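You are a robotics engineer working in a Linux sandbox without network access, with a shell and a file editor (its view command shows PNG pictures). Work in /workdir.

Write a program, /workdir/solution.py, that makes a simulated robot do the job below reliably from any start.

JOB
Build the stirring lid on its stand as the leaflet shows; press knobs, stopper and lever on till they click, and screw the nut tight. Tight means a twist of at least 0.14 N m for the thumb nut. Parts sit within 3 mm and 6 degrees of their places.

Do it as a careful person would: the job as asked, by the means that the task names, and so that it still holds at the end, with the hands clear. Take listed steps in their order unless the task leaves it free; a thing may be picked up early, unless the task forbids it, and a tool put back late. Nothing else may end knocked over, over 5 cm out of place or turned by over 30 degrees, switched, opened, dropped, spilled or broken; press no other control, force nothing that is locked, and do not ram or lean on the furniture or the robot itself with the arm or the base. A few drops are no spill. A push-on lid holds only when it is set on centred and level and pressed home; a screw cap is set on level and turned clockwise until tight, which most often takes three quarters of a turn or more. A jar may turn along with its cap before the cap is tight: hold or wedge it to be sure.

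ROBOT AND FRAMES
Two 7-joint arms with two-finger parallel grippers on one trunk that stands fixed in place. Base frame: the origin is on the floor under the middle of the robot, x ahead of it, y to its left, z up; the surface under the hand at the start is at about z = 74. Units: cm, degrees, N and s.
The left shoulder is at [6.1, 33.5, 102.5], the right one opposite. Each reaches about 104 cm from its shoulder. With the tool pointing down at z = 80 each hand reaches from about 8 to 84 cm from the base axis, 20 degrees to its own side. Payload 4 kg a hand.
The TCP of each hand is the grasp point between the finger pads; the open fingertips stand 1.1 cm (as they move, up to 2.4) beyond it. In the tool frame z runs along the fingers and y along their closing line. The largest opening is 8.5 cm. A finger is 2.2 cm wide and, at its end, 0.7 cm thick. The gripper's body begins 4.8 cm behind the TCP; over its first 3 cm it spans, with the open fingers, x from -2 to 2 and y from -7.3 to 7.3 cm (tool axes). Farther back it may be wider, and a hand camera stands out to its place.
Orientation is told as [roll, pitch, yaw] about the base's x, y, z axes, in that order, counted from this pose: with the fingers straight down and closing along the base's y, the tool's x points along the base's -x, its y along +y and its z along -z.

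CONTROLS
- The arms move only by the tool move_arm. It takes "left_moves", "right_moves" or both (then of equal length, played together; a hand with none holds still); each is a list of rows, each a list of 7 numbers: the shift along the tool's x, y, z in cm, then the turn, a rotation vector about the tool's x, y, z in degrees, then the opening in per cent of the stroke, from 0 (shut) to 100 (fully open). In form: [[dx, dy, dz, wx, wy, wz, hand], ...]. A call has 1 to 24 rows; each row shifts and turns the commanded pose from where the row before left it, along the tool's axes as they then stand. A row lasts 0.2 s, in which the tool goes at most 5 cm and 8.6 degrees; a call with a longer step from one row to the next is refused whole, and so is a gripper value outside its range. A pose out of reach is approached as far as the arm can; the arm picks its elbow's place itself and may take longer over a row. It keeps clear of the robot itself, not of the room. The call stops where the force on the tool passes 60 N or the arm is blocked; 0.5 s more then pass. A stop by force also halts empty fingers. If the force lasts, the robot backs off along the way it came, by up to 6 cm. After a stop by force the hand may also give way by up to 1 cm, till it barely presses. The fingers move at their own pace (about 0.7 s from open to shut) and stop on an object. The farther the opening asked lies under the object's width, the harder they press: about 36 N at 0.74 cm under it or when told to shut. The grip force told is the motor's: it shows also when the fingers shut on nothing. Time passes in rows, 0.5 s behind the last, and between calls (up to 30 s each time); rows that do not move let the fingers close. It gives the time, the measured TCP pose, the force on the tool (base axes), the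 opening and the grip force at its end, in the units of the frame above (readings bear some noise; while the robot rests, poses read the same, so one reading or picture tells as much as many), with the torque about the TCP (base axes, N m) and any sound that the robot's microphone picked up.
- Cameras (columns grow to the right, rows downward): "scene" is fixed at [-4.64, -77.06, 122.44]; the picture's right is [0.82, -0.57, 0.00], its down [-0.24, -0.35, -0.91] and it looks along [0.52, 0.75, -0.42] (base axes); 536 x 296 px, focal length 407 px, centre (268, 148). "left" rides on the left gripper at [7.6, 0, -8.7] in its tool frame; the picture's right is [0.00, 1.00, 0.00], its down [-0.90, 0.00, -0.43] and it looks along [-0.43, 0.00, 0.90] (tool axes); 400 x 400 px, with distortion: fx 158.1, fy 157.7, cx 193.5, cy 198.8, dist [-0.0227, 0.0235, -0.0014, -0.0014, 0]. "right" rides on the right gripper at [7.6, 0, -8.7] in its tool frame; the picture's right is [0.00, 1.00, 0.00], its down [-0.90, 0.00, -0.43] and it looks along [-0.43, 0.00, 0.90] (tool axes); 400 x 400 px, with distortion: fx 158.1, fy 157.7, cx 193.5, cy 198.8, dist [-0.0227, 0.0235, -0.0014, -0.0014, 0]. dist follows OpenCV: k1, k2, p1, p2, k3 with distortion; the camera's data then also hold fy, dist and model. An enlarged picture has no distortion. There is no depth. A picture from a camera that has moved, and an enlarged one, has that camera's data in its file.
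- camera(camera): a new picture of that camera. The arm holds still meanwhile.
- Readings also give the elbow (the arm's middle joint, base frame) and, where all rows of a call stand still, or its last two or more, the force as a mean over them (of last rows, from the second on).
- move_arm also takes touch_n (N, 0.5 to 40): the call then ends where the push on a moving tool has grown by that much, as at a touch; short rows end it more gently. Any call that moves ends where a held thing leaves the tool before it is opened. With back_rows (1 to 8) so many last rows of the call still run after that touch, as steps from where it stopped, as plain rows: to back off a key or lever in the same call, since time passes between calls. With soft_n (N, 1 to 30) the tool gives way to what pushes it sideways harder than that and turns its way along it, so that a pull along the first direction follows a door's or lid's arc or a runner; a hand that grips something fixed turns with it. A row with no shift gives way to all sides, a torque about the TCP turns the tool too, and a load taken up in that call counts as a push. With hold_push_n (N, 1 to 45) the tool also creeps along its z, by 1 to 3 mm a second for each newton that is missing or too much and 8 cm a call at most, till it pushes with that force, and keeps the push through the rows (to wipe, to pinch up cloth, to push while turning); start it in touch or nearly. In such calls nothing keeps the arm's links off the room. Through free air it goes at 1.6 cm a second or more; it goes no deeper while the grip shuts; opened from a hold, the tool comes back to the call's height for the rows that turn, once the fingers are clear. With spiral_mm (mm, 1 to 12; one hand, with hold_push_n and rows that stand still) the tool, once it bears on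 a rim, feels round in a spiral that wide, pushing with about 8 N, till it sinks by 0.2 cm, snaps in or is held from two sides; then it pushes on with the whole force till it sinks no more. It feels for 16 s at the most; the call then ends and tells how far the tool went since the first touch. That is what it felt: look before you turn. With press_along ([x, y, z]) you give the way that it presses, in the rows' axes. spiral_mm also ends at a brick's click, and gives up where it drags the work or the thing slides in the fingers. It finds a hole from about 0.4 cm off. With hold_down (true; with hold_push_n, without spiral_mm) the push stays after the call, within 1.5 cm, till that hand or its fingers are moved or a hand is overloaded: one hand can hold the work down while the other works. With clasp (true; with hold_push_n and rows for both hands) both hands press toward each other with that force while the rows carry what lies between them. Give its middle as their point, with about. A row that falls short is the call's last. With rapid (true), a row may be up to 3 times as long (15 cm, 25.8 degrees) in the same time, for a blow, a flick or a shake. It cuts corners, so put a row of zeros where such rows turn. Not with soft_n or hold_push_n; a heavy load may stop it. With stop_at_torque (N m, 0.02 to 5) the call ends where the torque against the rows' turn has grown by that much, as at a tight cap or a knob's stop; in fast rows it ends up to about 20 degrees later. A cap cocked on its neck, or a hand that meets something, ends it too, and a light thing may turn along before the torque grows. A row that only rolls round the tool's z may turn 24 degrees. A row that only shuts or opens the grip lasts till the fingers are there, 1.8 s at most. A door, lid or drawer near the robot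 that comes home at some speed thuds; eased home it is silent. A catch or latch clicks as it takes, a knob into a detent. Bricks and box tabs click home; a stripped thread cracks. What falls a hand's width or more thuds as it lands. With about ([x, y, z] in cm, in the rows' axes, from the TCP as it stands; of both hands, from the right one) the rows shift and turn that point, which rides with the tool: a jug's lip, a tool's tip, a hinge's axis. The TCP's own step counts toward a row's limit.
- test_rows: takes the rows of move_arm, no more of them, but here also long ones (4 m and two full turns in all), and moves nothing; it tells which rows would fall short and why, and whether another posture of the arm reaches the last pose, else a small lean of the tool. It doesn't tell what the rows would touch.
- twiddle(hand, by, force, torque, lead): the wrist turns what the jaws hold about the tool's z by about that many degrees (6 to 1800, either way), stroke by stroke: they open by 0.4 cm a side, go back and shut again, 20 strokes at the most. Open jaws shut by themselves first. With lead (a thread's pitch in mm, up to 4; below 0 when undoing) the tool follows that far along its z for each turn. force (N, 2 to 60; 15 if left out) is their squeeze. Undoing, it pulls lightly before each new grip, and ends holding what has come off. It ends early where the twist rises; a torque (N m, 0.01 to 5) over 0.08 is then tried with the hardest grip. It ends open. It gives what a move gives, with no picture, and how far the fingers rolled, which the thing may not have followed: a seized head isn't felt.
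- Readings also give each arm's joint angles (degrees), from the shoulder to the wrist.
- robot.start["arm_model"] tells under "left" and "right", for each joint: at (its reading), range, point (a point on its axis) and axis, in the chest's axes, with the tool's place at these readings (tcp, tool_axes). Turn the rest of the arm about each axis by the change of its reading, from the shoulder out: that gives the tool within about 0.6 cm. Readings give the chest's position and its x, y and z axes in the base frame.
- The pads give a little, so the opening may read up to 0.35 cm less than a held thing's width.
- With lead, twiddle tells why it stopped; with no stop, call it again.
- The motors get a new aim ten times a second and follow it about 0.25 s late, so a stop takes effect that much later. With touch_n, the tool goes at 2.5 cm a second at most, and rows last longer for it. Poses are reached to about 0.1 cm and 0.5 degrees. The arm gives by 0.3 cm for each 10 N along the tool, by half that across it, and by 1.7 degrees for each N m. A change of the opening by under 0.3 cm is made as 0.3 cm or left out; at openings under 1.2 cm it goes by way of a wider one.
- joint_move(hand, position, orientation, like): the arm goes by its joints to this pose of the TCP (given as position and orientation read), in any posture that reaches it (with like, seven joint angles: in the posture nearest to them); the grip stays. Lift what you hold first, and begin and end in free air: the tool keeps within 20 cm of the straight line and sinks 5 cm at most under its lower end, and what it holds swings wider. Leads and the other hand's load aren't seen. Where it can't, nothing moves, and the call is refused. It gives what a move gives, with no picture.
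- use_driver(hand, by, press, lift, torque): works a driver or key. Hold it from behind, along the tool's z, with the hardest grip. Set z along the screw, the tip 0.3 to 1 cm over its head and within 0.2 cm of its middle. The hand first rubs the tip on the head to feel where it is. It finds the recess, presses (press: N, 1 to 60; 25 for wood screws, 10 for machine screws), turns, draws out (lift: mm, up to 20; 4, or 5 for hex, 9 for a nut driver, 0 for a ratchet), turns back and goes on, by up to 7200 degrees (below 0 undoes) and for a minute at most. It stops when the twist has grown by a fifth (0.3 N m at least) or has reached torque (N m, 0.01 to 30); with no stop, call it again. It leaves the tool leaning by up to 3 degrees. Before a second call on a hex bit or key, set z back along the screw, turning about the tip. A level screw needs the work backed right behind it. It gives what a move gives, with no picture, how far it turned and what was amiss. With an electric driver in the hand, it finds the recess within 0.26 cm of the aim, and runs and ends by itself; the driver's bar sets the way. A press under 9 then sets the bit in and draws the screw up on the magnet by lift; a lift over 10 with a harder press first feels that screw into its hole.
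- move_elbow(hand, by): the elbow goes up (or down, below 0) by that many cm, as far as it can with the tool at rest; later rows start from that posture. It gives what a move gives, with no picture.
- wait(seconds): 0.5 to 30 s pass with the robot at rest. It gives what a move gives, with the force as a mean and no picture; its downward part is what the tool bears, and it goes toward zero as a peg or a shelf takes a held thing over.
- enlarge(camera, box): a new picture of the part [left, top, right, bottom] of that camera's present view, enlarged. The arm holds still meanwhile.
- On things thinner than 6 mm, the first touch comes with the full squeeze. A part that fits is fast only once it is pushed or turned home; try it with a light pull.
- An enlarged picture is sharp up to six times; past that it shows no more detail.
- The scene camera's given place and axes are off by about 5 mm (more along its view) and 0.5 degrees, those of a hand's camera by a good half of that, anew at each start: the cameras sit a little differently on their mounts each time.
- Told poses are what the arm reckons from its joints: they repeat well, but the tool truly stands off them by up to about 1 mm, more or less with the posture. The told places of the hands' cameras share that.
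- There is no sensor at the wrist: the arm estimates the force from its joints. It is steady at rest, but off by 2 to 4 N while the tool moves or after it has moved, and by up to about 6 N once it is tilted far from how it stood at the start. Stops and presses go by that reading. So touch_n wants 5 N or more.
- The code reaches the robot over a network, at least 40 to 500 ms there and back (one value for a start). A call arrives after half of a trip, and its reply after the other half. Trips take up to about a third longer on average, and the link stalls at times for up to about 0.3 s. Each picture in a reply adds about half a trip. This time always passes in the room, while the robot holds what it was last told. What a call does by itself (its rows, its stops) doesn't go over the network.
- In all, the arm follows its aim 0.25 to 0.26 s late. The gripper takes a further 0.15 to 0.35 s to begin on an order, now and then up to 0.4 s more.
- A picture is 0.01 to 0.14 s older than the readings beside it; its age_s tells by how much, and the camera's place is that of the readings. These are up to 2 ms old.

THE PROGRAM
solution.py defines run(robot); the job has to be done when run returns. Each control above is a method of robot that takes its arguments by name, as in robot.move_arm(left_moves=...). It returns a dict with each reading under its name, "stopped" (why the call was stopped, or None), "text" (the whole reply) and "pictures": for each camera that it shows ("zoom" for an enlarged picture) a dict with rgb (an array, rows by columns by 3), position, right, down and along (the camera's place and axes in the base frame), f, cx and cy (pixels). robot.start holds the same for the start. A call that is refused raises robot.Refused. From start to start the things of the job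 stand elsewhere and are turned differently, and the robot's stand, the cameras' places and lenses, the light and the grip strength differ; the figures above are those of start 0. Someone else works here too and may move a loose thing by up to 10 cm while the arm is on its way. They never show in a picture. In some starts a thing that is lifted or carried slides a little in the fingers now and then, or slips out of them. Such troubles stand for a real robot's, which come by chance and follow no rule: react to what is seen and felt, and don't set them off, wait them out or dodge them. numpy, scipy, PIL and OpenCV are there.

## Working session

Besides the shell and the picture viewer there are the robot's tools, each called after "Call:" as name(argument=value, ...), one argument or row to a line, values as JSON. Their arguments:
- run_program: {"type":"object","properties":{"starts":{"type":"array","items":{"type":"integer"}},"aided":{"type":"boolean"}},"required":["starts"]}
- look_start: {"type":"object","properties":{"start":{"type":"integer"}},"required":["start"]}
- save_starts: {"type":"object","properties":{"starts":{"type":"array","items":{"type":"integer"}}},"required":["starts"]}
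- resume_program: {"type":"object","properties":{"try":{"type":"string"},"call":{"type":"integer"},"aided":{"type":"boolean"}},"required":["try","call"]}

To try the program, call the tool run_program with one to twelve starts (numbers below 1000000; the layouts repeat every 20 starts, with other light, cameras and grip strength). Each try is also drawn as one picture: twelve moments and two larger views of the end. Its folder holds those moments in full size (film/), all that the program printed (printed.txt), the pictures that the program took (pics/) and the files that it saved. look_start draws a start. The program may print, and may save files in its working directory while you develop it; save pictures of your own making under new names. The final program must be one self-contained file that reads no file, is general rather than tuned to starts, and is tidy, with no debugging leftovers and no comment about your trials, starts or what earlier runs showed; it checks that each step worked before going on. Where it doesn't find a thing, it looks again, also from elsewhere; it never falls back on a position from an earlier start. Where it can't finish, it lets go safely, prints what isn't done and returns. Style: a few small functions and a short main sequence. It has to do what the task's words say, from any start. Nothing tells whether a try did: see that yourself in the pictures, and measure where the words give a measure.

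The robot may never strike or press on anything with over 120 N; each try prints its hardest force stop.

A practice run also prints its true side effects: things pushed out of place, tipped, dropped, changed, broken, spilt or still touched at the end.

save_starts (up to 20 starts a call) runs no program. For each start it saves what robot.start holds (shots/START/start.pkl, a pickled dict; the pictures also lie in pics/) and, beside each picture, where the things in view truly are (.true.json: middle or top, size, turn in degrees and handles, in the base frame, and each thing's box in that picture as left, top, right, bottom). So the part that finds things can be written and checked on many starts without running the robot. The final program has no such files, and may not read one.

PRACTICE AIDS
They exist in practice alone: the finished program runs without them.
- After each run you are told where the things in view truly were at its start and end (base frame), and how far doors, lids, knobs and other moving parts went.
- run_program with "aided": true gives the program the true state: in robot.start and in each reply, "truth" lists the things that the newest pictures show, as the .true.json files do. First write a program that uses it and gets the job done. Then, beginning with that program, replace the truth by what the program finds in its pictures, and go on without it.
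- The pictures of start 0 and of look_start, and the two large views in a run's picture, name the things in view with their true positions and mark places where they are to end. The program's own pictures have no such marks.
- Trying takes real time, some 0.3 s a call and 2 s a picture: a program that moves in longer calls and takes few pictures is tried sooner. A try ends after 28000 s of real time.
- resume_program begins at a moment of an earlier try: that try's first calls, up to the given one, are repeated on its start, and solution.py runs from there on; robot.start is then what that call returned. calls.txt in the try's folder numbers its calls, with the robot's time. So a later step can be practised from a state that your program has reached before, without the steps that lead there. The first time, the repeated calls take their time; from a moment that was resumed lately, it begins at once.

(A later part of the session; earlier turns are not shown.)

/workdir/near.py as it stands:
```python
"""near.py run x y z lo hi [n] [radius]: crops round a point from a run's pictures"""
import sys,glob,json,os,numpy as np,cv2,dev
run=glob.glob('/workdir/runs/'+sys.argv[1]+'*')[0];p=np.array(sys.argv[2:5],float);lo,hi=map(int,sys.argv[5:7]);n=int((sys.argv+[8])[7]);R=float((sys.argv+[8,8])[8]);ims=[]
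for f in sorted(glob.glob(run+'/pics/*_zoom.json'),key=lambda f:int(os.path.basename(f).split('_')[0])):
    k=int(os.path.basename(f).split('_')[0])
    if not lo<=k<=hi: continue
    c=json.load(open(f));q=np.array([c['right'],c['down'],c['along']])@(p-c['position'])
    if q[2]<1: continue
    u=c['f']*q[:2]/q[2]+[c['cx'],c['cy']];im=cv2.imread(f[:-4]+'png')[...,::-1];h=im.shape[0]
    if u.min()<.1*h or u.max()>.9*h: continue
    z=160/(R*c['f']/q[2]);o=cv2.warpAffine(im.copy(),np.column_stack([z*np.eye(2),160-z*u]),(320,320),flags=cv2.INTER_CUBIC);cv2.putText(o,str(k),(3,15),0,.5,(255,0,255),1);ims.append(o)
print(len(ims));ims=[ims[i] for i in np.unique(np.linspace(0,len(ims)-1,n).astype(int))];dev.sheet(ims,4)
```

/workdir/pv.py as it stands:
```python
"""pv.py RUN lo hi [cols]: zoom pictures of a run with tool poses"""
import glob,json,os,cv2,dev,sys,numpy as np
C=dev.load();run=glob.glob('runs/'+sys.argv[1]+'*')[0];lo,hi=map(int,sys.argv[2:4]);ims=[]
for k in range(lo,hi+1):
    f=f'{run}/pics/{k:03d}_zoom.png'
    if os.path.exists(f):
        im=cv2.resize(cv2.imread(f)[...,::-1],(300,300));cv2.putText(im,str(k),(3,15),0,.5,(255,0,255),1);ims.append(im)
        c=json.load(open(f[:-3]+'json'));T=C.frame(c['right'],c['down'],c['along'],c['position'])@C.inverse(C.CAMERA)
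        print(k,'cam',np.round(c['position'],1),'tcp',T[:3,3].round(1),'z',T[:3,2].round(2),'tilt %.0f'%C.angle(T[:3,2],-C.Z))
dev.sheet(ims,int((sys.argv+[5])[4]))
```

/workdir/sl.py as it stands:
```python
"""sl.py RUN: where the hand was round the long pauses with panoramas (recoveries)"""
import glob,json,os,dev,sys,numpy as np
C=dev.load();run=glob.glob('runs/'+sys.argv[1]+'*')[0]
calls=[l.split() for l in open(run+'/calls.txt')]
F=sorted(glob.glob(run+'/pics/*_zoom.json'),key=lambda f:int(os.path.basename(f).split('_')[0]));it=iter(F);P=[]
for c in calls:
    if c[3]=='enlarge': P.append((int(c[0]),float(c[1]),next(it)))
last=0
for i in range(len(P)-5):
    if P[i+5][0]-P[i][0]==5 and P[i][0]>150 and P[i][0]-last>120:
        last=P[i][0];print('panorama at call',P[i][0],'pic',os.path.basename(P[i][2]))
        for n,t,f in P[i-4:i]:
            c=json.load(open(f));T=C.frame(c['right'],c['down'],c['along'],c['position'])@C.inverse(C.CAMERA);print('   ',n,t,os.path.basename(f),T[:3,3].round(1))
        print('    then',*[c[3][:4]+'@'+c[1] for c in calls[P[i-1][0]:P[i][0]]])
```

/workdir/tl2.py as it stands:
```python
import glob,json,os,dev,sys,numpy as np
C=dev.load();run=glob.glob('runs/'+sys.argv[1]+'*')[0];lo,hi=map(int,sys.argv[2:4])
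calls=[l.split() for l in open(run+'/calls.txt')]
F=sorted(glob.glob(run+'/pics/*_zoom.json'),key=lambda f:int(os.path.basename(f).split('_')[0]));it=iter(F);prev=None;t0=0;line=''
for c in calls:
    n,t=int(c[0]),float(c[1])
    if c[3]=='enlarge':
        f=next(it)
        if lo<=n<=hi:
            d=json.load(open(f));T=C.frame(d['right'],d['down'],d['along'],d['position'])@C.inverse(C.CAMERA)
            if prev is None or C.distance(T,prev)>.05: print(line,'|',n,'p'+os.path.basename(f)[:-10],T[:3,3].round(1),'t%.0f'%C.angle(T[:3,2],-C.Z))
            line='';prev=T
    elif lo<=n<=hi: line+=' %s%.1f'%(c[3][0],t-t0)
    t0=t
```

```bash
cd /workdir && cmp solution.py bak/solution_063.py && echo same && python near.py 064_start118 52.8 -0.1 84.0 500 2000 12 2.5 && python sl.py 064_start116 | head -14
```

```text
same
48
panorama at call 761 pic 823_zoom.json
    730 1150.9 791_zoom.json [36.1 -7.4 90.6]
    733 1155.0 794_zoom.json [ 36.8 -11.7  88.7]
    742 1173.6 804_zoom.json [ 47.2 -19.3  81.3]
    747 1181.3 809_zoom.json [ 47.1 -19.4  80.9]
    then join@1184.4 join@1187.1 join@1190.0 move@1192.2 move@1194.1 move@1195.8 join@1199.0 join@1202.1 move@1203.1 join@1208.4 join@1213.7 join@1219.0 move@1220.0 enla@1220.1
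panorama at call 885 pic 949_zoom.json
    880 1331.3 944_zoom.json [40.3 31.  97.3]
    881 1331.5 945_zoom.json [40.3 31.  97.3]
    882 1331.7 946_zoom.json [40.3 31.  97.3]
    883 1331.9 947_zoom.json [40.3 31.  97.3]
    then move@1333.3 enla@1333.4
panorama at call 1009 pic 1075_zoom.json
    1003 1460.0 1069_zoom.json [ 40.3  25.  105.3]
```

View /workdir/v/a.png

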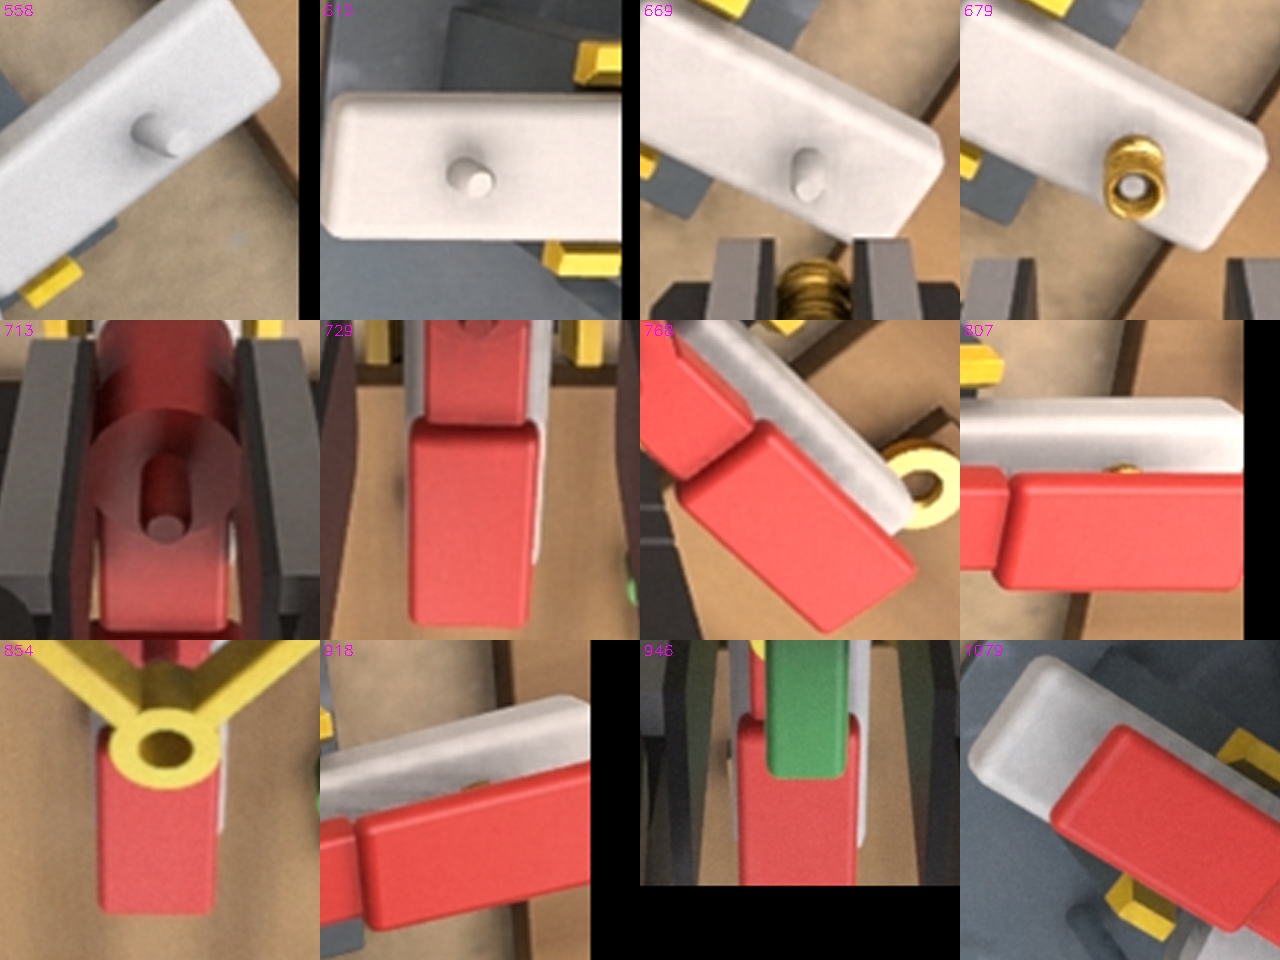

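```bash
cd /workdir && python tl2.py 064_start116 715 765; python pv.py 064_start116 780 828 5 >/dev/null; ls runs/064_start116/film
```

```text
 j2.4 m1.0 | 717 p778 [49.9 -3.9 83.3] t15
 j2.7 m1.0 | 720 p781 [ 43.5 -12.6  85.3] t0
 m1.8 | 722 p783 [ 51.7 -23.3  84.9] t0
 j3.5 m1.0 j2.7 j2.4 m1.1 | 728 p789 [46.5  3.6 90.3] t0
 m1.7 | 730 p791 [36.1 -7.4 90.6] t0
 j3.0 m1.0 | 733 p794 [ 36.8 -11.7  88.7] t15
 m2.8 j2.6 j2.1 m1.8 j2.8 j2.7 j2.6 m1.1 | 742 p804 [ 47.2 -19.3  81.3] t60
 m1.2 m3.0 m1.7 m1.7 | 747 p809 [ 47.1 -19.4  80.9] t60
 j3.1 j2.7 j2.9 m2.2 m1.9 m1.7 j3.2 j3.1 m1.0 j5.3 j5.3 j5.3 m1.0 | 761 p823 [ 40.4  25.  105.4] t0
00_0s.png
01_51s.png
02_145s.png
03_232s.png
04_360s.png
05_558s.png
06_854s.png
07_1050s.png
08_1291s.png
09_1590s.png
10_2175s.png
11_2536s.png
```

View /workdir/v/a.png

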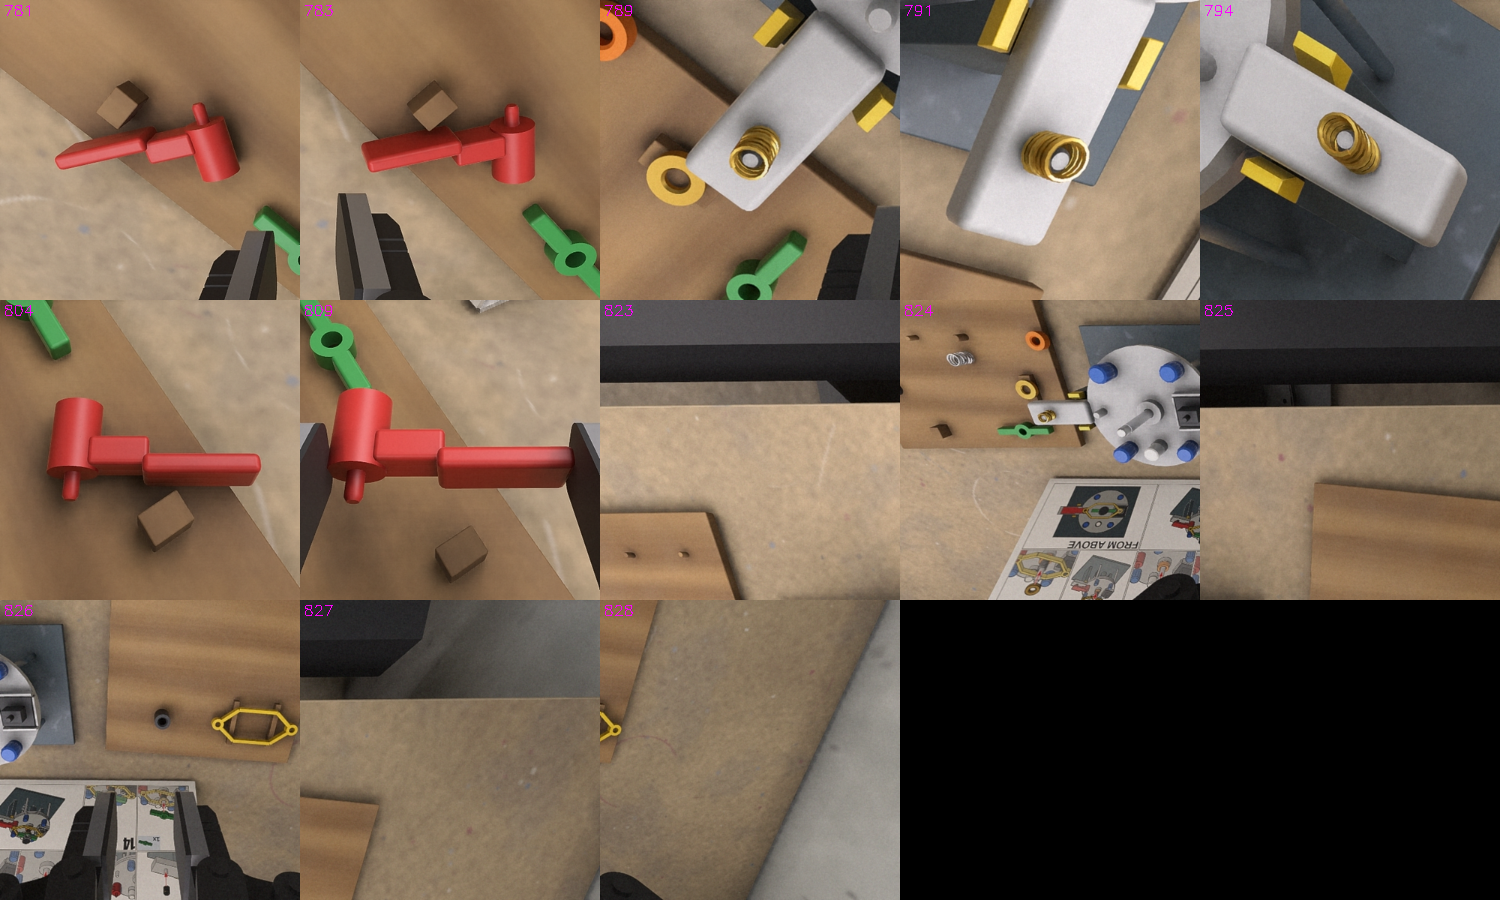

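```bash
cd /workdir && cmp solution.py bak/solution_063.py && echo same && cat src/*.py | cmp - solution.py && wc -l src/*.py && ls
```

```text
same
  108 src/a_geom.py
  135 src/b_shape.py
  237 src/c_view.py
  189 src/d_arm.py
  210 src/e_parts.py
  111 src/f_find.py
  164 src/g_move.py
  246 src/h_survey.py
  177 src/i_plan.py
  426 src/j_work.py
 2003 total
__pycache__
bak
bhold.py
bhold2.py
bhold3.py
boards.pkl
bsurvey.py
cal.py
cases.pkl
cfg.py
cfg_plain.py
cmap.py
col.py
col2.py
collect.py
collect2.py
conf.py
dev.py
dev_run.py
e1.py
ed.py
ev.py
holds.pkl
holds2.pkl
hole.py
hole2.py
hole3.py
hstat.py
lib0.py
lidm.py
meas.py
mkpanos.py
mounts.pkl
near.py
pan
pano.py
pics
pics.py
probe.py
pv.py
runs
sabot.py
shots
show.py
sl.py
solution.py
src
start0
stats.py
stitch.py
stub.py
t1.py
t10.py
t11.py
t12.py
t13.py
t14.py
t15.py
t16.py
t17.py
t18.py
t19.py
t2.py
t20.py
t21.py
t22.py
t23.py
t24.py
t3.py
t4.py
t5.py
t6.py
t7.py
t8.py
t9.py
tex.py
tilts.py
tl.py
tl2.py
tpark.py
tplan.py
truths.py
tw.py
v
wdepth.py
wrist.py
wz.py
```

```bash
cd /workdir && cat src/i_plan.py
```

```text
# --------------------------------------------------------------------------------------- planning

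Reach = collections.namedtuple("Reach", "cost part opening")
Plan = collections.namedtuple("Plan", "cost arm grasp width start end play", defaults=[0.45])


@functools.cache
def grasps(kind):
    """All ways to lay the pads on a kind of part: poses of the tool in its frame, widths, and how poor each hold is."""
    grid = np.array(list(itertools.product((-0.8, -0.4, 0, 0.4, 0.8), repeat=3)))
    depths = [*np.arange(-0.3, 0.75, 0.1), 0.14, 1.0, 1.5]
    beyond, aside = np.array(list(itertools.product(depths, np.arange(-0.9, 1, 0.15)))).T
    tools, widths, costs = [], [], []
    for (middle, axis, width, half), side, pitch in itertools.product(kind.grips, (0, 180), range(0, 360, 15)):
        facing = shift(*middle) @ swing(Y, axis) @ turn(Z, side) @ turn(Y, pitch)
        patch = (grid * half) @ facing[:3, :3]
        inside = np.minimum(1.1 - abs(patch[:, :1] - aside), beyond - patch[:, 2:])
        covered, deepest = np.mean(inside > 0, axis=0), inside.max(axis=0)
        shallow = np.clip((1.1 if kind is WASHER else 0.7) - deepest, 0, None)
        cost = 2 * (1 - covered) + 1.5 * shallow + 0.4 * abs(aside) + 0.05 * beyond
        good = (covered > 0.35) & (deepest > 0.28)
        moved = np.repeat(facing[None], good.sum(), axis=0)
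        moved[:, :3, 3] = apply(facing, np.column_stack([aside, 0 * aside, beyond - fingertip(width)])[good])
        tools.append(moved)
        widths.append(np.full(len(moved), width))
        off_best = 0.8 * (width != kind.grips[0][2]) + 0.3 * np.linalg.norm(np.subtract(middle, kind.grips[0][0]))
        costs.append(cost[good] + off_best)
    return np.concatenate(tools), np.concatenate(widths), np.concatenate(costs)


def openings(kind, grasp, width):
    """The openings from which the hand can close on a part and meet it nowhere else, each with a penalty."""
    points = apply(inverse(grasp), np.vstack([kind.shape.corners, kind.shape.skin]))
    points[:, 1] = abs(points[:, 1])
    for opening, penalty in ((width + 1.2, 0.0), (max(width + 0.6, 1.4), 0.5)):
        boxes = np.vstack([*hand_boxes(width + 0.25), *hand_boxes(opening)])
        if not ((points[:, None] > boxes[:, 0] - 0.07) & (points[:, None] < boxes[:, 1] + 0.07)).all(axis=2).any():
            yield opening, penalty


def tilt_costs(parts, tools, limit, scale, steepest):
    """For each grasp on each pose of a part: the cost of the hand's lean, and of the slope along which it closes."""
    ups = parts[:, 2, :3].T
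    tilt, slope = np.degrees(np.arccos(np.clip(-tools[:, :3, 2] @ ups, -1, 1))), abs(tools[:, :3, 1] @ ups)
    return np.where((tilt < limit) & (slope < steepest), (tilt / scale) ** 2 + 8 * slope, np.inf)


def clear_reaches(relief, kind, parts, costs, grasp, width, own=None):
    """Those poses of a part in which the hand has room to close on it, the cheapest first.

    For a low part the fingertips, whose corners are rounded, may at a price come all but down on the top it lies on.
    The part's `own` relief keeps them from coming down on an overhang of it.
    """
    parts, costs = parts[np.isfinite(costs)], costs[np.isfinite(costs)]
    tools, found = parts @ grasp, []
    under = relief.gaps(tools, hand_points(width)[0], Relief.EXACT)
    least = np.tile([0.1, 0.3, 0.5], (len(tools), 1))
    if kind in LOW_PARTS:
        least[:, 0] = 0.03 - 0.5 * (abs(tools[:, 2, 0]) + abs(tools[:, 2, 2]) - 1)
    for opening, penalty in openings(kind, grasp, width) if (under > least[:, 0]).any() else ():
        hand, clear = hand_points(round(opening, 1)), under > least[:, 0]
        for points, margin, gap in zip(hand, (Relief.TIGHT, Relief.EASY, Relief.EASY), least.T):
            clear[clear] = relief.gaps(tools[clear], points, margin) > gap[clear]
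        if own:
            clear[clear] = own.gaps(tools[clear], hand[0], Relief.EXACT) > 0
        narrow = clear.copy()
        narrow[clear] = relief.gaps(tools[clear], hand[2], Relief.LOOSE) < 0.8
        clear[narrow] = relief.gaps(tools[narrow], hand_points(round(opening, 1), 0.7)[2], Relief.EASY) > 0.5
        cramped = sum(relief.gaps(tools[clear], hand[0], margin) < 0.1 for margin in (Relief.EASY, Relief.LOOSE))
        totals = (costs + penalty + 3.0 * (under < 0.1) + 6.0 * narrow)[clear] + np.array([0, 0.15, 1.2])[cramped]
        found += [Reach(cost, part, opening) for cost, part in zip(totals, parts[clear])]
    return sorted(found, key=lambda reach: reach.cost)


def handiest(arm, reaches, grasp, lift, known):
    """The reach that suits an arm best, with the cost of its posture added, and more if it cannot rise freely."""
    best = Reach(np.inf, None, None)
    for reach in reaches:
        if reach.cost >= best.cost:
            break
        tool = reach.part @ grasp
        key = (arm.side, *np.rint(tool[:3, :3] * 20).flat, *np.rint(tool[:3, 3] / 2))
        if key not in known:
            postures = [arm.posture(tool), arm.posture(raised(tool, lift))]
            known[key] = 0.4 * max(posture[1] for posture in postures) if all(postures) else np.inf
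            known[key] += 2.0 * (all(postures) and not arm.posture(raised(tool, lift + 6)))
        best = min(best, reach._replace(cost=reach.cost + known[key]), key=lambda reach: reach.cost)
    return best


def plan_move(bench, thing, goals, lean, lift, centred=False, stand_in=None):
    """The best way to take a part to one of some poses, with the hand leaning no more than so far there, or None."""
    kind, pose, relief = (stand_in or thing).kind, (stand_in or thing).pose, bench.relief(thing)
    tools, widths, costs = grasps(kind)
    if centred:
        costs = np.where(np.linalg.norm(tools[:, :2, 3], axis=1) < 0.01, costs, np.inf)
    if kind.round and abs(pose[2, 2]) < 0.999:
        pose = pose @ turn(Z, heading(pose[2, :2]))
    starts, ends = pose @ kind.symmetries, np.concatenate([goal @ kind.symmetries for goal in goals])
    axes = tools[:, :3, :3].round(3).reshape(-1, 9)
    _, first, facing = np.unique(axes, axis=0, return_index=True, return_inverse=True)
    taking = tilt_costs(starts, tools[first], 68, 45, 0.22 if kind.round else 0.5)
    leaving = tilt_costs(ends, tools[first], lean, 0.6 * lean, 0.22)
    bounds = costs + (taking.min(axis=1) + leaving.min(axis=1))[facing]
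    best, known, patience, own = Plan(np.inf, *[None] * 5), {}, 80, Relief([thing], 0.0)
    for n in np.argsort(bounds):
        if bounds[n] >= best.cost or patience == 0:
            break
        takes = clear_reaches(relief, kind, starts, taking[facing[n]], tools[n], widths[n], own)
        leaves = takes and clear_reaches(relief, kind, ends, leaving[facing[n]], tools[n], widths[n])
        for arm in bench.arms if leaves else ():
            start, end = handiest(arm, takes, tools[n], 4.0, known), handiest(arm, leaves, tools[n], lift, known)
            if costs[n] + start.cost + end.cost < best.cost:
                best = Plan(costs[n] + start.cost + end.cost, arm, tools[n], widths[n], start, end)
        patience -= bool(leaves and best.arm)
    return best if best.arm else None


def plan_seating(bench, thing, seat):
    """A way to take a part as it lies straight to its seat, or None; the nut is held on the hand's own axis."""
    lean = {NUT: 5, PADDLE: 48}.get(thing.kind, 22)
    return plan_move(bench, thing, [bench.seat_pose(seat)], lean, seat.lead + 2.5, centred=thing.kind is NUT)


def free_spots(bench, thing):
    """Places on the bare table in front of the stand with the most room round them."""
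    nearest = min(-13.5, -8.0 - thing.shape.radius)
    spots = bench.one(STAND).pose[:3, 3] + [(ahead, aside, 0) for ahead in (nearest, -17) for aside in (0, 4, -4, 8)]
    round_about = np.array([(x, y, 0) for x in np.arange(-5, 5.1) for y in np.arange(-5, 5.1)])
    filled = bench.relief(thing).height(spots[:, None] + round_about, Relief.LOOSE) > bench.table + 0.3
    room = np.where(filled, np.linalg.norm(round_about, axis=1), 5.0).min(axis=1).clip(None, 5.0)
    return spots[np.argsort(-room, kind="stable")[:3]]


def stances(kind):
    """Groups of ways to set a part down, the handiest first: upright, or else with its top toward the robot."""
    lengthwise, any_way = (0, 30, 150, 180, 210, 330), range(0, 360, 30)
    for tilt in (tilt for tilt in kind.stands if tilt[2, 2] > 0.5):
        for yaws in ([[0] if tilt[2, 2] > 0.99 else any_way] if kind.round else [lengthwise, any_way]):
            yield [turn(Z, yaw) @ tilt for yaw in yaws]
    for yaws in ((165, 180, 195), any_way):
        yield [turn(Z, yaw - heading(tilt[:3, 2])) @ tilt for tilt in kind.stands if tilt[2, 2] < 0.5 for yaw in yaws]


def plan_regrasp(bench, thing):
    """A way to set a part down on the bare table for a better hold, or None."""
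    kind, spots = thing.kind, free_spots(bench, thing)
    for turns, spot in itertools.product(filter(None, stances(kind)), spots):
        goals = [placed(pose, spot - foot(kind.shape, pose)) for pose in turns]
        plan = plan_move(bench, thing, goals, 68, 3.0)
        if plan:
            return plan
    return None


def plan_perch(bench, thing):
    """A way to set the thin washer on the lever's empty rest, where the fingers can reach well past it, or None."""
    goals = [board.pose @ shift(*LEVER_REST) for board in bench.all(SMALL_BOARD)]
    wanted = thing.kind is WASHER and goals and np.linalg.norm(thing.middle - goals[0][:3, 3]) > 0.6
    return plan_move(bench, thing, goals, 22, 3.0) if wanted else None


def plan_rough(bench, thing):
    """A way to pinch a part anyhow and bring it into the open, where it lies too cramped for a proper hold."""
    base = foot(thing.shape, thing.pose)
    corners = apply(thing.pose, thing.shape.corners) - base
    radius, height = np.linalg.norm(corners[:, :2], axis=1).max(), corners[:, 2].max()
    lump = Thing(turned(thing.kind.name, [rod("white", radius, 0, height)], 2 * radius, (0, height)), shift(*base))
    goals = [shift(*spot) for spot in free_spots(bench, thing)]
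    plan = radius < 3.6 and plan_move(bench, thing, goals, 40, 3.0, stand_in=lump)
    if not plan:
        raise Trouble(f"the {thing.kind.name} lies where it cannot be taken")
    own = inverse(plan.start.part) @ thing.pose
    return plan._replace(grasp=inverse(own) @ plan.grasp, play=2 * radius - 0.5,
                         start=plan.start._replace(part=thing.pose), end=plan.end._replace(part=plan.end.part @ own))
```

```bash
cd /workdir && cat src/j_work.py
```

```text
# --------------------------------------------------------------------------------------- handling

def lower(arm, goal, pace=0.25):
    """Goes down to a pose unless something is touched first; gives how far above it the hand is."""
    arm.move(goal, pace=pace, touch_n=6.0)
    return arm.pose[2, 3] - goal[2, 3]


def press(arm, force, **options):
    """Bears straight down with a force."""
    arm.rows(np.zeros((3, 6)), hold_push_n=force, press_along=(-Z @ arm.pose[:3, :3]).tolist(), **options)


def locate(bench, thing):
    """Makes sure of where and how a loose part lies, and looks for it if it is gone."""
    def made_out():
        return any(examine(bench, arm, thing) for arm in bench.arms[::1 if thing.middle[1] > 0 else -1])

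    if (thing.pose is None or not made_out()) and not any(made_out() for _ in search(bench, thing)):
        raise Trouble(f"the {thing.kind.name} is not to be seen")


def glance(bench, arm, thing, pose):
    """Where a part that should be at a pose is seen from where the hand is, and how well."""
    view = arm.look(apply(pose, thing.shape.middle), thing.shape.radius + 1.0)
    seen, share = refit(thing.shape, pose, [view], SLIDING, blockers=bench.blockers(thing))
    return thing.kind.nearest(seen, pose), share


def apart(thing, a, b):
    """How far a part's middle moves from one pose to another."""
    return np.linalg.norm(apply(a, thing.shape.middle) - apply(b, thing.shape.middle))


def straddle(bench, thing, plan, tool):
    """Lowers the open fingers round a part; round the thin washer, until their tips rest on the top that it lies on."""
    arm, snug, beyond = plan.arm, round(plan.width + 0.5, 1), 0.0
    arm.move(raised(tool, 2.5))
    gap = bench.relief(thing).gaps(tool[None], hand_points(snug)[0], Relief.EXACT)[0]
    if thing.kind is WASHER and abs(thing.pose[2, 2]) > 0.99 and gap < 0.3:
        arm.grip(snug)
        beyond = max(gap, 0.0) + 0.3
    short = lower(arm, raised(tool, -beyond), 0.15 if beyond else 0.25) - beyond
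    if short > 0.3:
        arm.move(raised(tool, 4.0))
        arm.shunned.append(tool)
        raise Trouble(f"the fingers met something beside the {thing.kind.name}")
    if short > 0.12:
        arm.move(raised(tool, short + 0.1))


def close_on(bench, thing, plan):
    """Closes the fingers on a part, after a last look at it from just above."""
    arm, name = plan.arm, thing.kind.name
    arm.grip(plan.start.opening)
    travel(bench, arm, raised(plan.start.part @ plan.grasp, 4.0))
    seen, share = glance(bench, arm, thing, plan.start.part)
    if share < 0.3 or apart(thing, seen, plan.start.part) > 0.5:
        raise Trouble(f"the {name} is not where it was")
    tool = seen @ plan.grasp
    straddle(bench, thing, plan, tool)
    arm.grip(plan.width - 0.3 if thing.kind is SEAL else 0)
    ahead, _, deeper = difference(arm.pose, tool)[:3]
    arm.held, arm.hold, arm.gripped = thing, shift(ahead, 0, deeper) @ inverse(plan.grasp), arm.width
    thing.pose = None
    if not -plan.play < arm.width - plan.width < 0.25:
        let_go(arm, plan.start.opening)
        arm.shunned.append(tool)
        raise Trouble(f"the {name} was not gripped as planned")


def draw_out(bench, arm):
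    """Draws the part in hand out sideways, by the shortest way, if it reaches under the stand's ring or the lid."""
    points = apply(arm.pose @ arm.hold, arm.held.shape.skin)
    if points[:, 2].max() < bench.table + 7 < bench.relief().height(points, Relief.TIGHT).max():
        ways = [shift(*(out * turn(Z, yaw)[:3, 0] + Z)) @ arm.pose for out in range(10) for yaw in range(0, 360, 20)]
        clear = bench.headroom(arm, [raised(way, 2.5) for way in ways]) > 0
        arm.move(ways[0], ways[clear.argmax()], pace=0.5, touch_n=8.0)


def take(bench, thing, plan):
    """Grips a part, lifts it, and makes sure of the hold."""
    close_on(bench, thing, plan)
    draw_out(bench, plan.arm)
    plan.arm.move(raised(plan.arm.pose, 3.5), pace=1.0)
    check_hold(plan.arm)


def turned_fits(shape, pose, view, pivot, most):
    """Fits of a part in the fingers, from guesses that it has swung between the pads by up to so much, or spun."""
    swings = [(pivot[:3, 1], degrees) for degrees in range(-most, most + 1, 7)]
    for axis, degrees in swings + [(pose[:3, 2], degrees) for degrees in (-14, -7, 7, 14)]:
        guess = about(pivot[:3, 3], turn(axis, degrees)) @ pose
        seen, share = fit(shape, guess, [view], (0.5, 0.05, 0.1, 3, 3, 3), pivot)
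        yield seen, share - 0.2 * (abs(degrees) > 20)


def seen_in_hand(kind, pose, view):
    """Where a part is in the fingers: as it was, unless the picture agrees clearly better with a slide or a turn."""
    across, middle = view.tool[:3, 1], apply(view.tool, [0, 0, fingertip(view.width) - 0.5])
    upward = unit(np.cross(across, middle - view.camera[:3, 3]))
    pivot = frame(upward, across, np.cross(upward, across), middle)
    before = fit(kind.shape, pose, [view], (0.01, 0.05, 0.005, 0.05, 0.05, 0.05), pivot, 0.1)[1]
    tries = [refit(kind.shape, pose, [view], (0.5, 0.05, 0.005, 0.05, 0.2, 0.05), pivot)]
    if before < 0.6 and not kind.round:
        tries += turned_fits(kind.shape, pose, view, pivot, 84 if before < 0.4 else 14)
    if before < 0.4 and kind in (LID, LEVER):
        tries += turned_fits(kind.shape, max(tries, key=lambda pair: pair[1])[0], view, pivot, 14)
    return max([(pose, max(0.45, before + 0.15)), *tries], key=lambda pair: pair[1])[0]


def check_hold(arm):
    """Makes sure that the part is still in the fingers, and of where it is there."""
    thing, pose = arm.held, arm.pose @ arm.hold
    if arm.lost_hold():
        raise Trouble(f"the {thing.kind.name} slipped out of the fingers")
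    view = arm.look(apply(pose, thing.shape.middle), thing.shape.radius + 0.5)
    seen = seen_in_hand(thing.kind, pose, view)
    arm.hold = inverse(arm.pose) @ seen
    if np.linalg.norm(difference(pose, seen)[3:]) > 20:
        raise Trouble(f"the {thing.kind.name} has swung round in the fingers")


def let_go(arm, opening):
    """Opens the fingers and lifts them clear."""
    arm.release()
    arm.grip(opening)
    arm.move(raised(arm.pose, 4.0), pace=1.0)


def set_down(bench, plan):
    """Sets the part in hand down as planned."""
    arm = plan.arm
    travel(bench, arm, raised(plan.end.part @ inverse(arm.hold), 3.0))
    check_hold(arm)
    tool = plan.end.part @ inverse(arm.hold)
    arm.move(raised(tool, 0.7))
    lower(arm, raised(tool, -0.15), pace=0.12)
    let_go(arm, plan.end.opening)


def put_away(bench, arm):
    """Sets down on the bare table what a hand holds, lying as it does in the fingers."""
    thing = arm.held
    lift = next(lift for lift in range(1, 60) if bench.headroom(arm, [raised(arm.pose, lift)])[0] > 1.0)
    arm.move(raised(arm.pose, lift), pace=0.5)
    outline = np.vstack([apply(arm.hold, thing.shape.corners), *hand_points(round(arm.width + 1.2, 1))])
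    options = []
    for spot, yaw in itertools.product(free_spots(bench, thing), range(0, 360, 30)):
        tool = turn(Z, yaw) @ arm.pose
        tool = shift(*(spot - apply(tool @ arm.hold, thing.shape.middle))) @ tool
        lift = -bench.relief().gaps(tool[None], outline, Relief.EASY)[0]
        if arm.posture(raised(tool, lift)) and arm.posture(raised(tool, lift + 3)):
            options.append((lift + 0.1 * arm.posture(raised(tool, lift))[1], raised(tool, lift)))
    if options:
        travel(bench, arm, raised(min(options, key=lambda option: option[0])[1], 3.0))
    lower(arm, raised(arm.pose, -3.15))
    let_go(arm, arm.width + 1.2)


def fetch(bench, thing, seat):
    """Takes a part so that it can go straight down on its seat, setting it down for a better hold if need be."""
    for regrips in range(6):
        perch = regrips < 2 and plan_perch(bench, thing)
        direct = not perch and plan_seating(bench, thing, seat)
        plan = perch or direct or plan_regrasp(bench, thing) or plan_rough(bench, thing)
        take(bench, thing, plan)
        if direct:
            return plan
        set_down(bench, plan)
        locate(bench, thing)
    raise Trouble(f"the {thing.kind.name} does not stay upright")


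# --------------------------------------------------------------------------------------- building

TIGHT = 0.22
PITCH = 1.25


def sight_base(bench, arm, seat):
    """Looks at what a part goes on, and corrects its place."""
    base = bench.one(seat.base)
    view = arm.look(base.middle, base.shape.radius)
    pose, share = fit(base.shape, base.pose, [view], SLIDING, reach=0.3, blockers=bench.blockers(base))
    if share > 0.3:
        base.pose = pose


def level_with(pose, other):
    """A pose raised or lowered to the height of another."""
    return raised(pose, other[2, 3] - pose[2, 3])


def feel_down(arm, goal, slack):
    """Goes down to a pose, feeling round for the way if stopped more than a slack above it; gives what is left."""
    short = lower(arm, goal, 0.15)
    if short > slack:
        press(arm, 8.0, spiral_mm=4.0)
        short = lower(arm, level_with(arm.pose, goal), 0.15)
    return short


def insert(bench, seat, plan):
    """Brings the part in hand over its seat and down on it; the nut only as far as it goes without turning."""
    arm = plan.arm
    spin = inverse(bench.seat_pose(seat)) @ plan.end.part

    def tool_at(height):
        return raised(bench.seat_pose(seat) @ spin @ inverse(arm.hold), height)

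    travel(bench, arm, tool_at(seat.lead + 2.5))
    entered, arm.clicks = max(seat.lead - 0.8, 0.0), 0
    for ahead in (0.0, 0.18, -0.18, 0.0):
        for height in (seat.lead + 0.6, seat.lead + 0.3):
            sight_base(bench, arm, seat)
            check_hold(arm)
            arm.move(tool_at(height) @ shift(ahead), pace=0.5, touch_n=10.0)
        short = feel_down(arm, tool_at(entered) @ shift(ahead), 0.95 if seat.kind is NUT else 0.33)
        if short < 0.45 and seat.kind is not NUT:
            short = feel_down(arm, level_with(arm.pose, tool_at(0.0)), 0.45)
        astray = apart(arm.held, level_with(arm.pose, tool_at(0.0)) @ arm.hold, tool_at(0.0) @ arm.hold) > 0.55
        if (short < (0.95 if seat.kind is NUT else 0.45) and not astray) or (seat.click and arm.clicks):
            return
        arm.move(level_with(arm.pose, tool_at(seat.lead + 1.5)), pace=0.5)
    arm.shunned.append(tool_at(0.0))
    raise Trouble(f"the {seat.kind.name} does not go down on its seat")


def nestle(arm, seat_pose):
    """If the shutter rides on the low end wall of its pocket, sets it down ahead and behind until it sinks in."""
    if (arm.pose @ arm.hold)[2, 3] > seat_pose[2, 3] + 0.05:
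        sunk = raised(arm.pose, -0.2)
        for ahead in (0.08, -0.08, 0.16, -0.16, 0.24, -0.24, 0.0):
            spot = shift(*(ahead * seat_pose[:3, 0])) @ sunk
            arm.move(raised(arm.pose, 0.3), raised(spot, 0.5), pace=0.5)
            if lower(arm, spot, 0.15) < 0.09:
                return


def screw_down(arm):
    """Turns the nut until the wrist has twice felt it come up tight; tells whether it has."""
    tight = 0
    for _ in range(8):
        reply = arm.call("twiddle", hand=arm.side, by=720, force=15, torque=TIGHT, lead=PITCH)
        tight += "rose to the torque" in reply["text"]
        if tight == 2:
            break
    return tight == 2


def push_home(bench, arm, seat):
    """Presses a part that sits on its pin with the tips of the shut fingers, until it clicks."""
    opening, top = (0.7, 2.3) if seat.kind is LEVER else (0.0, 2 * seat.kind.shape.middle[2])
    tool = swing(arm.pose[:3, 2], -Z) @ arm.pose
    tool = placed(tool, apply(bench.seat_pose(seat), [0, 0, top + fingertip(opening)]))
    travel(bench, arm, raised(tool, 2.0))
    arm.grip(opening)
    lower(arm, raised(tool, -0.3), 0.15)
    for force in (32.0, 44.0):
        if not arm.clicks:
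            press(arm, force)
    arm.move(raised(tool, 3.0), pace=1.0)
    arm.grip(3.0)


def fasten(bench, seat, plan):
    """Nestles, screws or presses the part in hand home, as its kind wants, and lets go of it."""
    arm = plan.arm
    if seat.kind is SHUTTER:
        nestle(arm, bench.seat_pose(seat))
    arm.release()
    tight = seat.kind is not NUT or screw_down(arm)
    if seat.click and seat.kind is not LEVER and not arm.clicks:
        press(arm, 21.0)
    let_go(arm, plan.end.opening)
    if not tight:
        raise Trouble("the thumb nut does not get tight")
    if seat.click and not arm.clicks:
        push_home(bench, arm, seat)


def seen_on_seat(bench, arm, thing, seat):
    """How well pictures from several sides show a part on its seat; not at all if it stands off it."""
    goal = bench.seat_pose(seat)
    views = look_round(bench, arm, Thing(thing.kind, goal))
    seen, share = refit(thing.shape, goal, views, FREE, blockers=bench.blockers(thing), reaches=(0.4, 0.9))
    slack = 0.3 if thing.kind in (LID, SHUTTER, LINK) else 0.45
    return share * (apart(thing, seen, goal) < slack and angle(seen[:3, 2], Z) < 8)


def confirm(bench, arm, thing, seat):
    """Makes sure that a part is on its seat: by its click, by a glance or, in doubt, from several sides."""
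    sight_base(bench, arm, seat)
    thing.pose = goal = bench.seat_pose(seat)
    if seat.click and arm.clicks:
        return
    seen, share = glance(bench, arm, thing, goal)
    if (share < 0.5 or apart(thing, seen, goal) > 0.25) and seen_on_seat(bench, arm, thing, seat) < 0.25:
        raise Trouble(f"the {thing.kind.name} is not seen on its seat")
    if seat.click:
        print(f"No click was heard from the {thing.kind.name}, though it is down on its seat.")


def straighten(bench, kind):
    """Turns a part that is free to swivel on its pin back into line."""
    thing, goal = bench.one(kind), bench.seat_pose(SEAT_OF[kind])
    for _ in range(5):
        views = look_round(bench, bench.arms[0], thing) or look_round(bench, bench.arms[1], thing)
        fits = [fit(thing.shape, goal @ turn(Z, yaw), views, SLIDING, blockers=bench.blockers(thing))
                for yaw in range(-90, 90, 10)]
        thing.pose = max(fits, key=lambda pair: pair[1])[0]
        askew = wrapped(heading(goal[:3, 0]) - heading(thing.pose[:3, 0]), 180)
        if abs(askew) < 2.5:
            return
        plan = plan_move(bench, thing, [goal], 22, 4.0)
        if not plan:
            break
        with contextlib.suppress(Trouble):
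            close_on(bench, thing, plan)
            plan.arm.release()
            plan.arm.move(about(goal[:3, 3], turn(Z, askew)) @ plan.arm.pose)
            let_go(plan.arm, plan.start.opening)
    print(f"The {kind.name} stands askew.")


def recover(bench):
    """Empties the hands, and takes what has fallen to lie on what was under it."""
    for arm in bench.arms:
        for _ in range(3):
            if arm.held and not arm.lost_hold():
                with contextlib.suppress(Trouble):
                    put_away(bench, arm)
        if arm.reading("grasp_force") > 0.5 or arm.held:
            arm.release()
            arm.grip(max(arm.width, arm.gripped) + 1.2)
    for thing in bench.loose():
        corners = apply(thing.pose, thing.shape.corners)
        floor = bench.relief(thing, *bench.all(PADDLE)).height(corners, Relief.EXACT)
        thing.pose = raised(thing.pose, -max((corners[:, 2] - floor).min(), 0.0))


def fell_home(bench, thing, seat):
    """Whether a part that was lost just over its seat has dropped right on it."""
    goal = bench.seat_pose(seat)
    over = thing.pose is not None and np.linalg.norm((thing.middle - apply(goal, thing.shape.middle))[:2]) < 1.5
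    if over and seat.kind is not NUT and seen_on_seat(bench, bench.arms[0], thing, seat) > 0.35:
        thing.pose = goal
    return thing.pose is goal


def mount(bench, thing, seat):
    """Brings a part to its seat and fastens it; one that is there already is not lifted again."""
    goal = bench.seat_pose(seat)
    askew = np.linalg.norm(difference(thing.kind.nearest(thing.pose, goal), goal)[3:])
    there = apart(thing, thing.pose, goal) < (0.65 if seat.kind is NUT else 0.3) and askew < 8
    if there and not seat.click and seat.kind is not NUT:
        return
    plan = there and plan_seating(bench, thing, seat)
    if plan:
        plan.arm.clicks = 0
        close_on(bench, thing, plan)
    else:
        if seat.covers and thing.middle[2] < bench.table + 7:
            reseat(bench, seat.covers)
        plan = fetch(bench, thing, seat)
        insert(bench, seat, plan)
    fasten(bench, seat, plan)
    confirm(bench, plan.arm, thing, seat)


def install(bench, seat):
    """Mounts a part, beginning anew from wherever it lies if something goes wrong."""
    for arm in bench.arms:
        arm.shunned = []
    for attempt in range(8):
        thing = min((thing for thing in bench.all(seat.kind) if not thing.fitted),
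                    key=lambda thing: np.inf if thing.pose is None else -thing.pose[2, 2])
        try:
            if attempt == 0:
                locate(bench, thing)
            elif not fell_home(bench, thing, seat):
                restock(bench)
                locate(bench, thing)
            mount(bench, thing, seat)
        except Trouble as trouble:
            print(f"Trying again, as {trouble}.")
            recover(bench)
        else:
            thing.fitted = True
            return
    raise Defeat(f"the {seat.kind.name} does not get to its place")


def reseat(bench, kind):
    """Puts a part back if it has been jogged off its seat since it was fitted."""
    thing = bench.one(kind)
    if seen_on_seat(bench, bench.arms[0], thing, SEAT_OF[kind]) < 0.5:
        thing.fitted = False
        install(bench, SEAT_OF[kind])


def build(bench):
    """Goes through the leaflet's steps; the lever swivels until the link holds it, and the nut drags the bar round."""
    for seat in SEATS:
        install(bench, seat)
        if seat.kind is LEVER:
            straighten(bench, LEVER)
    straighten(bench, BAR)
    straighten(bench, LEVER)
    reseat(bench, LINK)


def run(robot):
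    bench = Bench(robot)
    try:
        survey(bench)
        build(bench)
    except (Trouble, Defeat) as trouble:
        left = [thing.kind.name for thing in bench.things if thing.kind not in FIXTURES and not thing.fitted]
        print(f"Stopped, as {trouble}. Not fitted: {', '.join(left) or 'every part'}.")
    for arm in bench.arms:
        with contextlib.suppress(Trouble):
            park(bench, arm)
```

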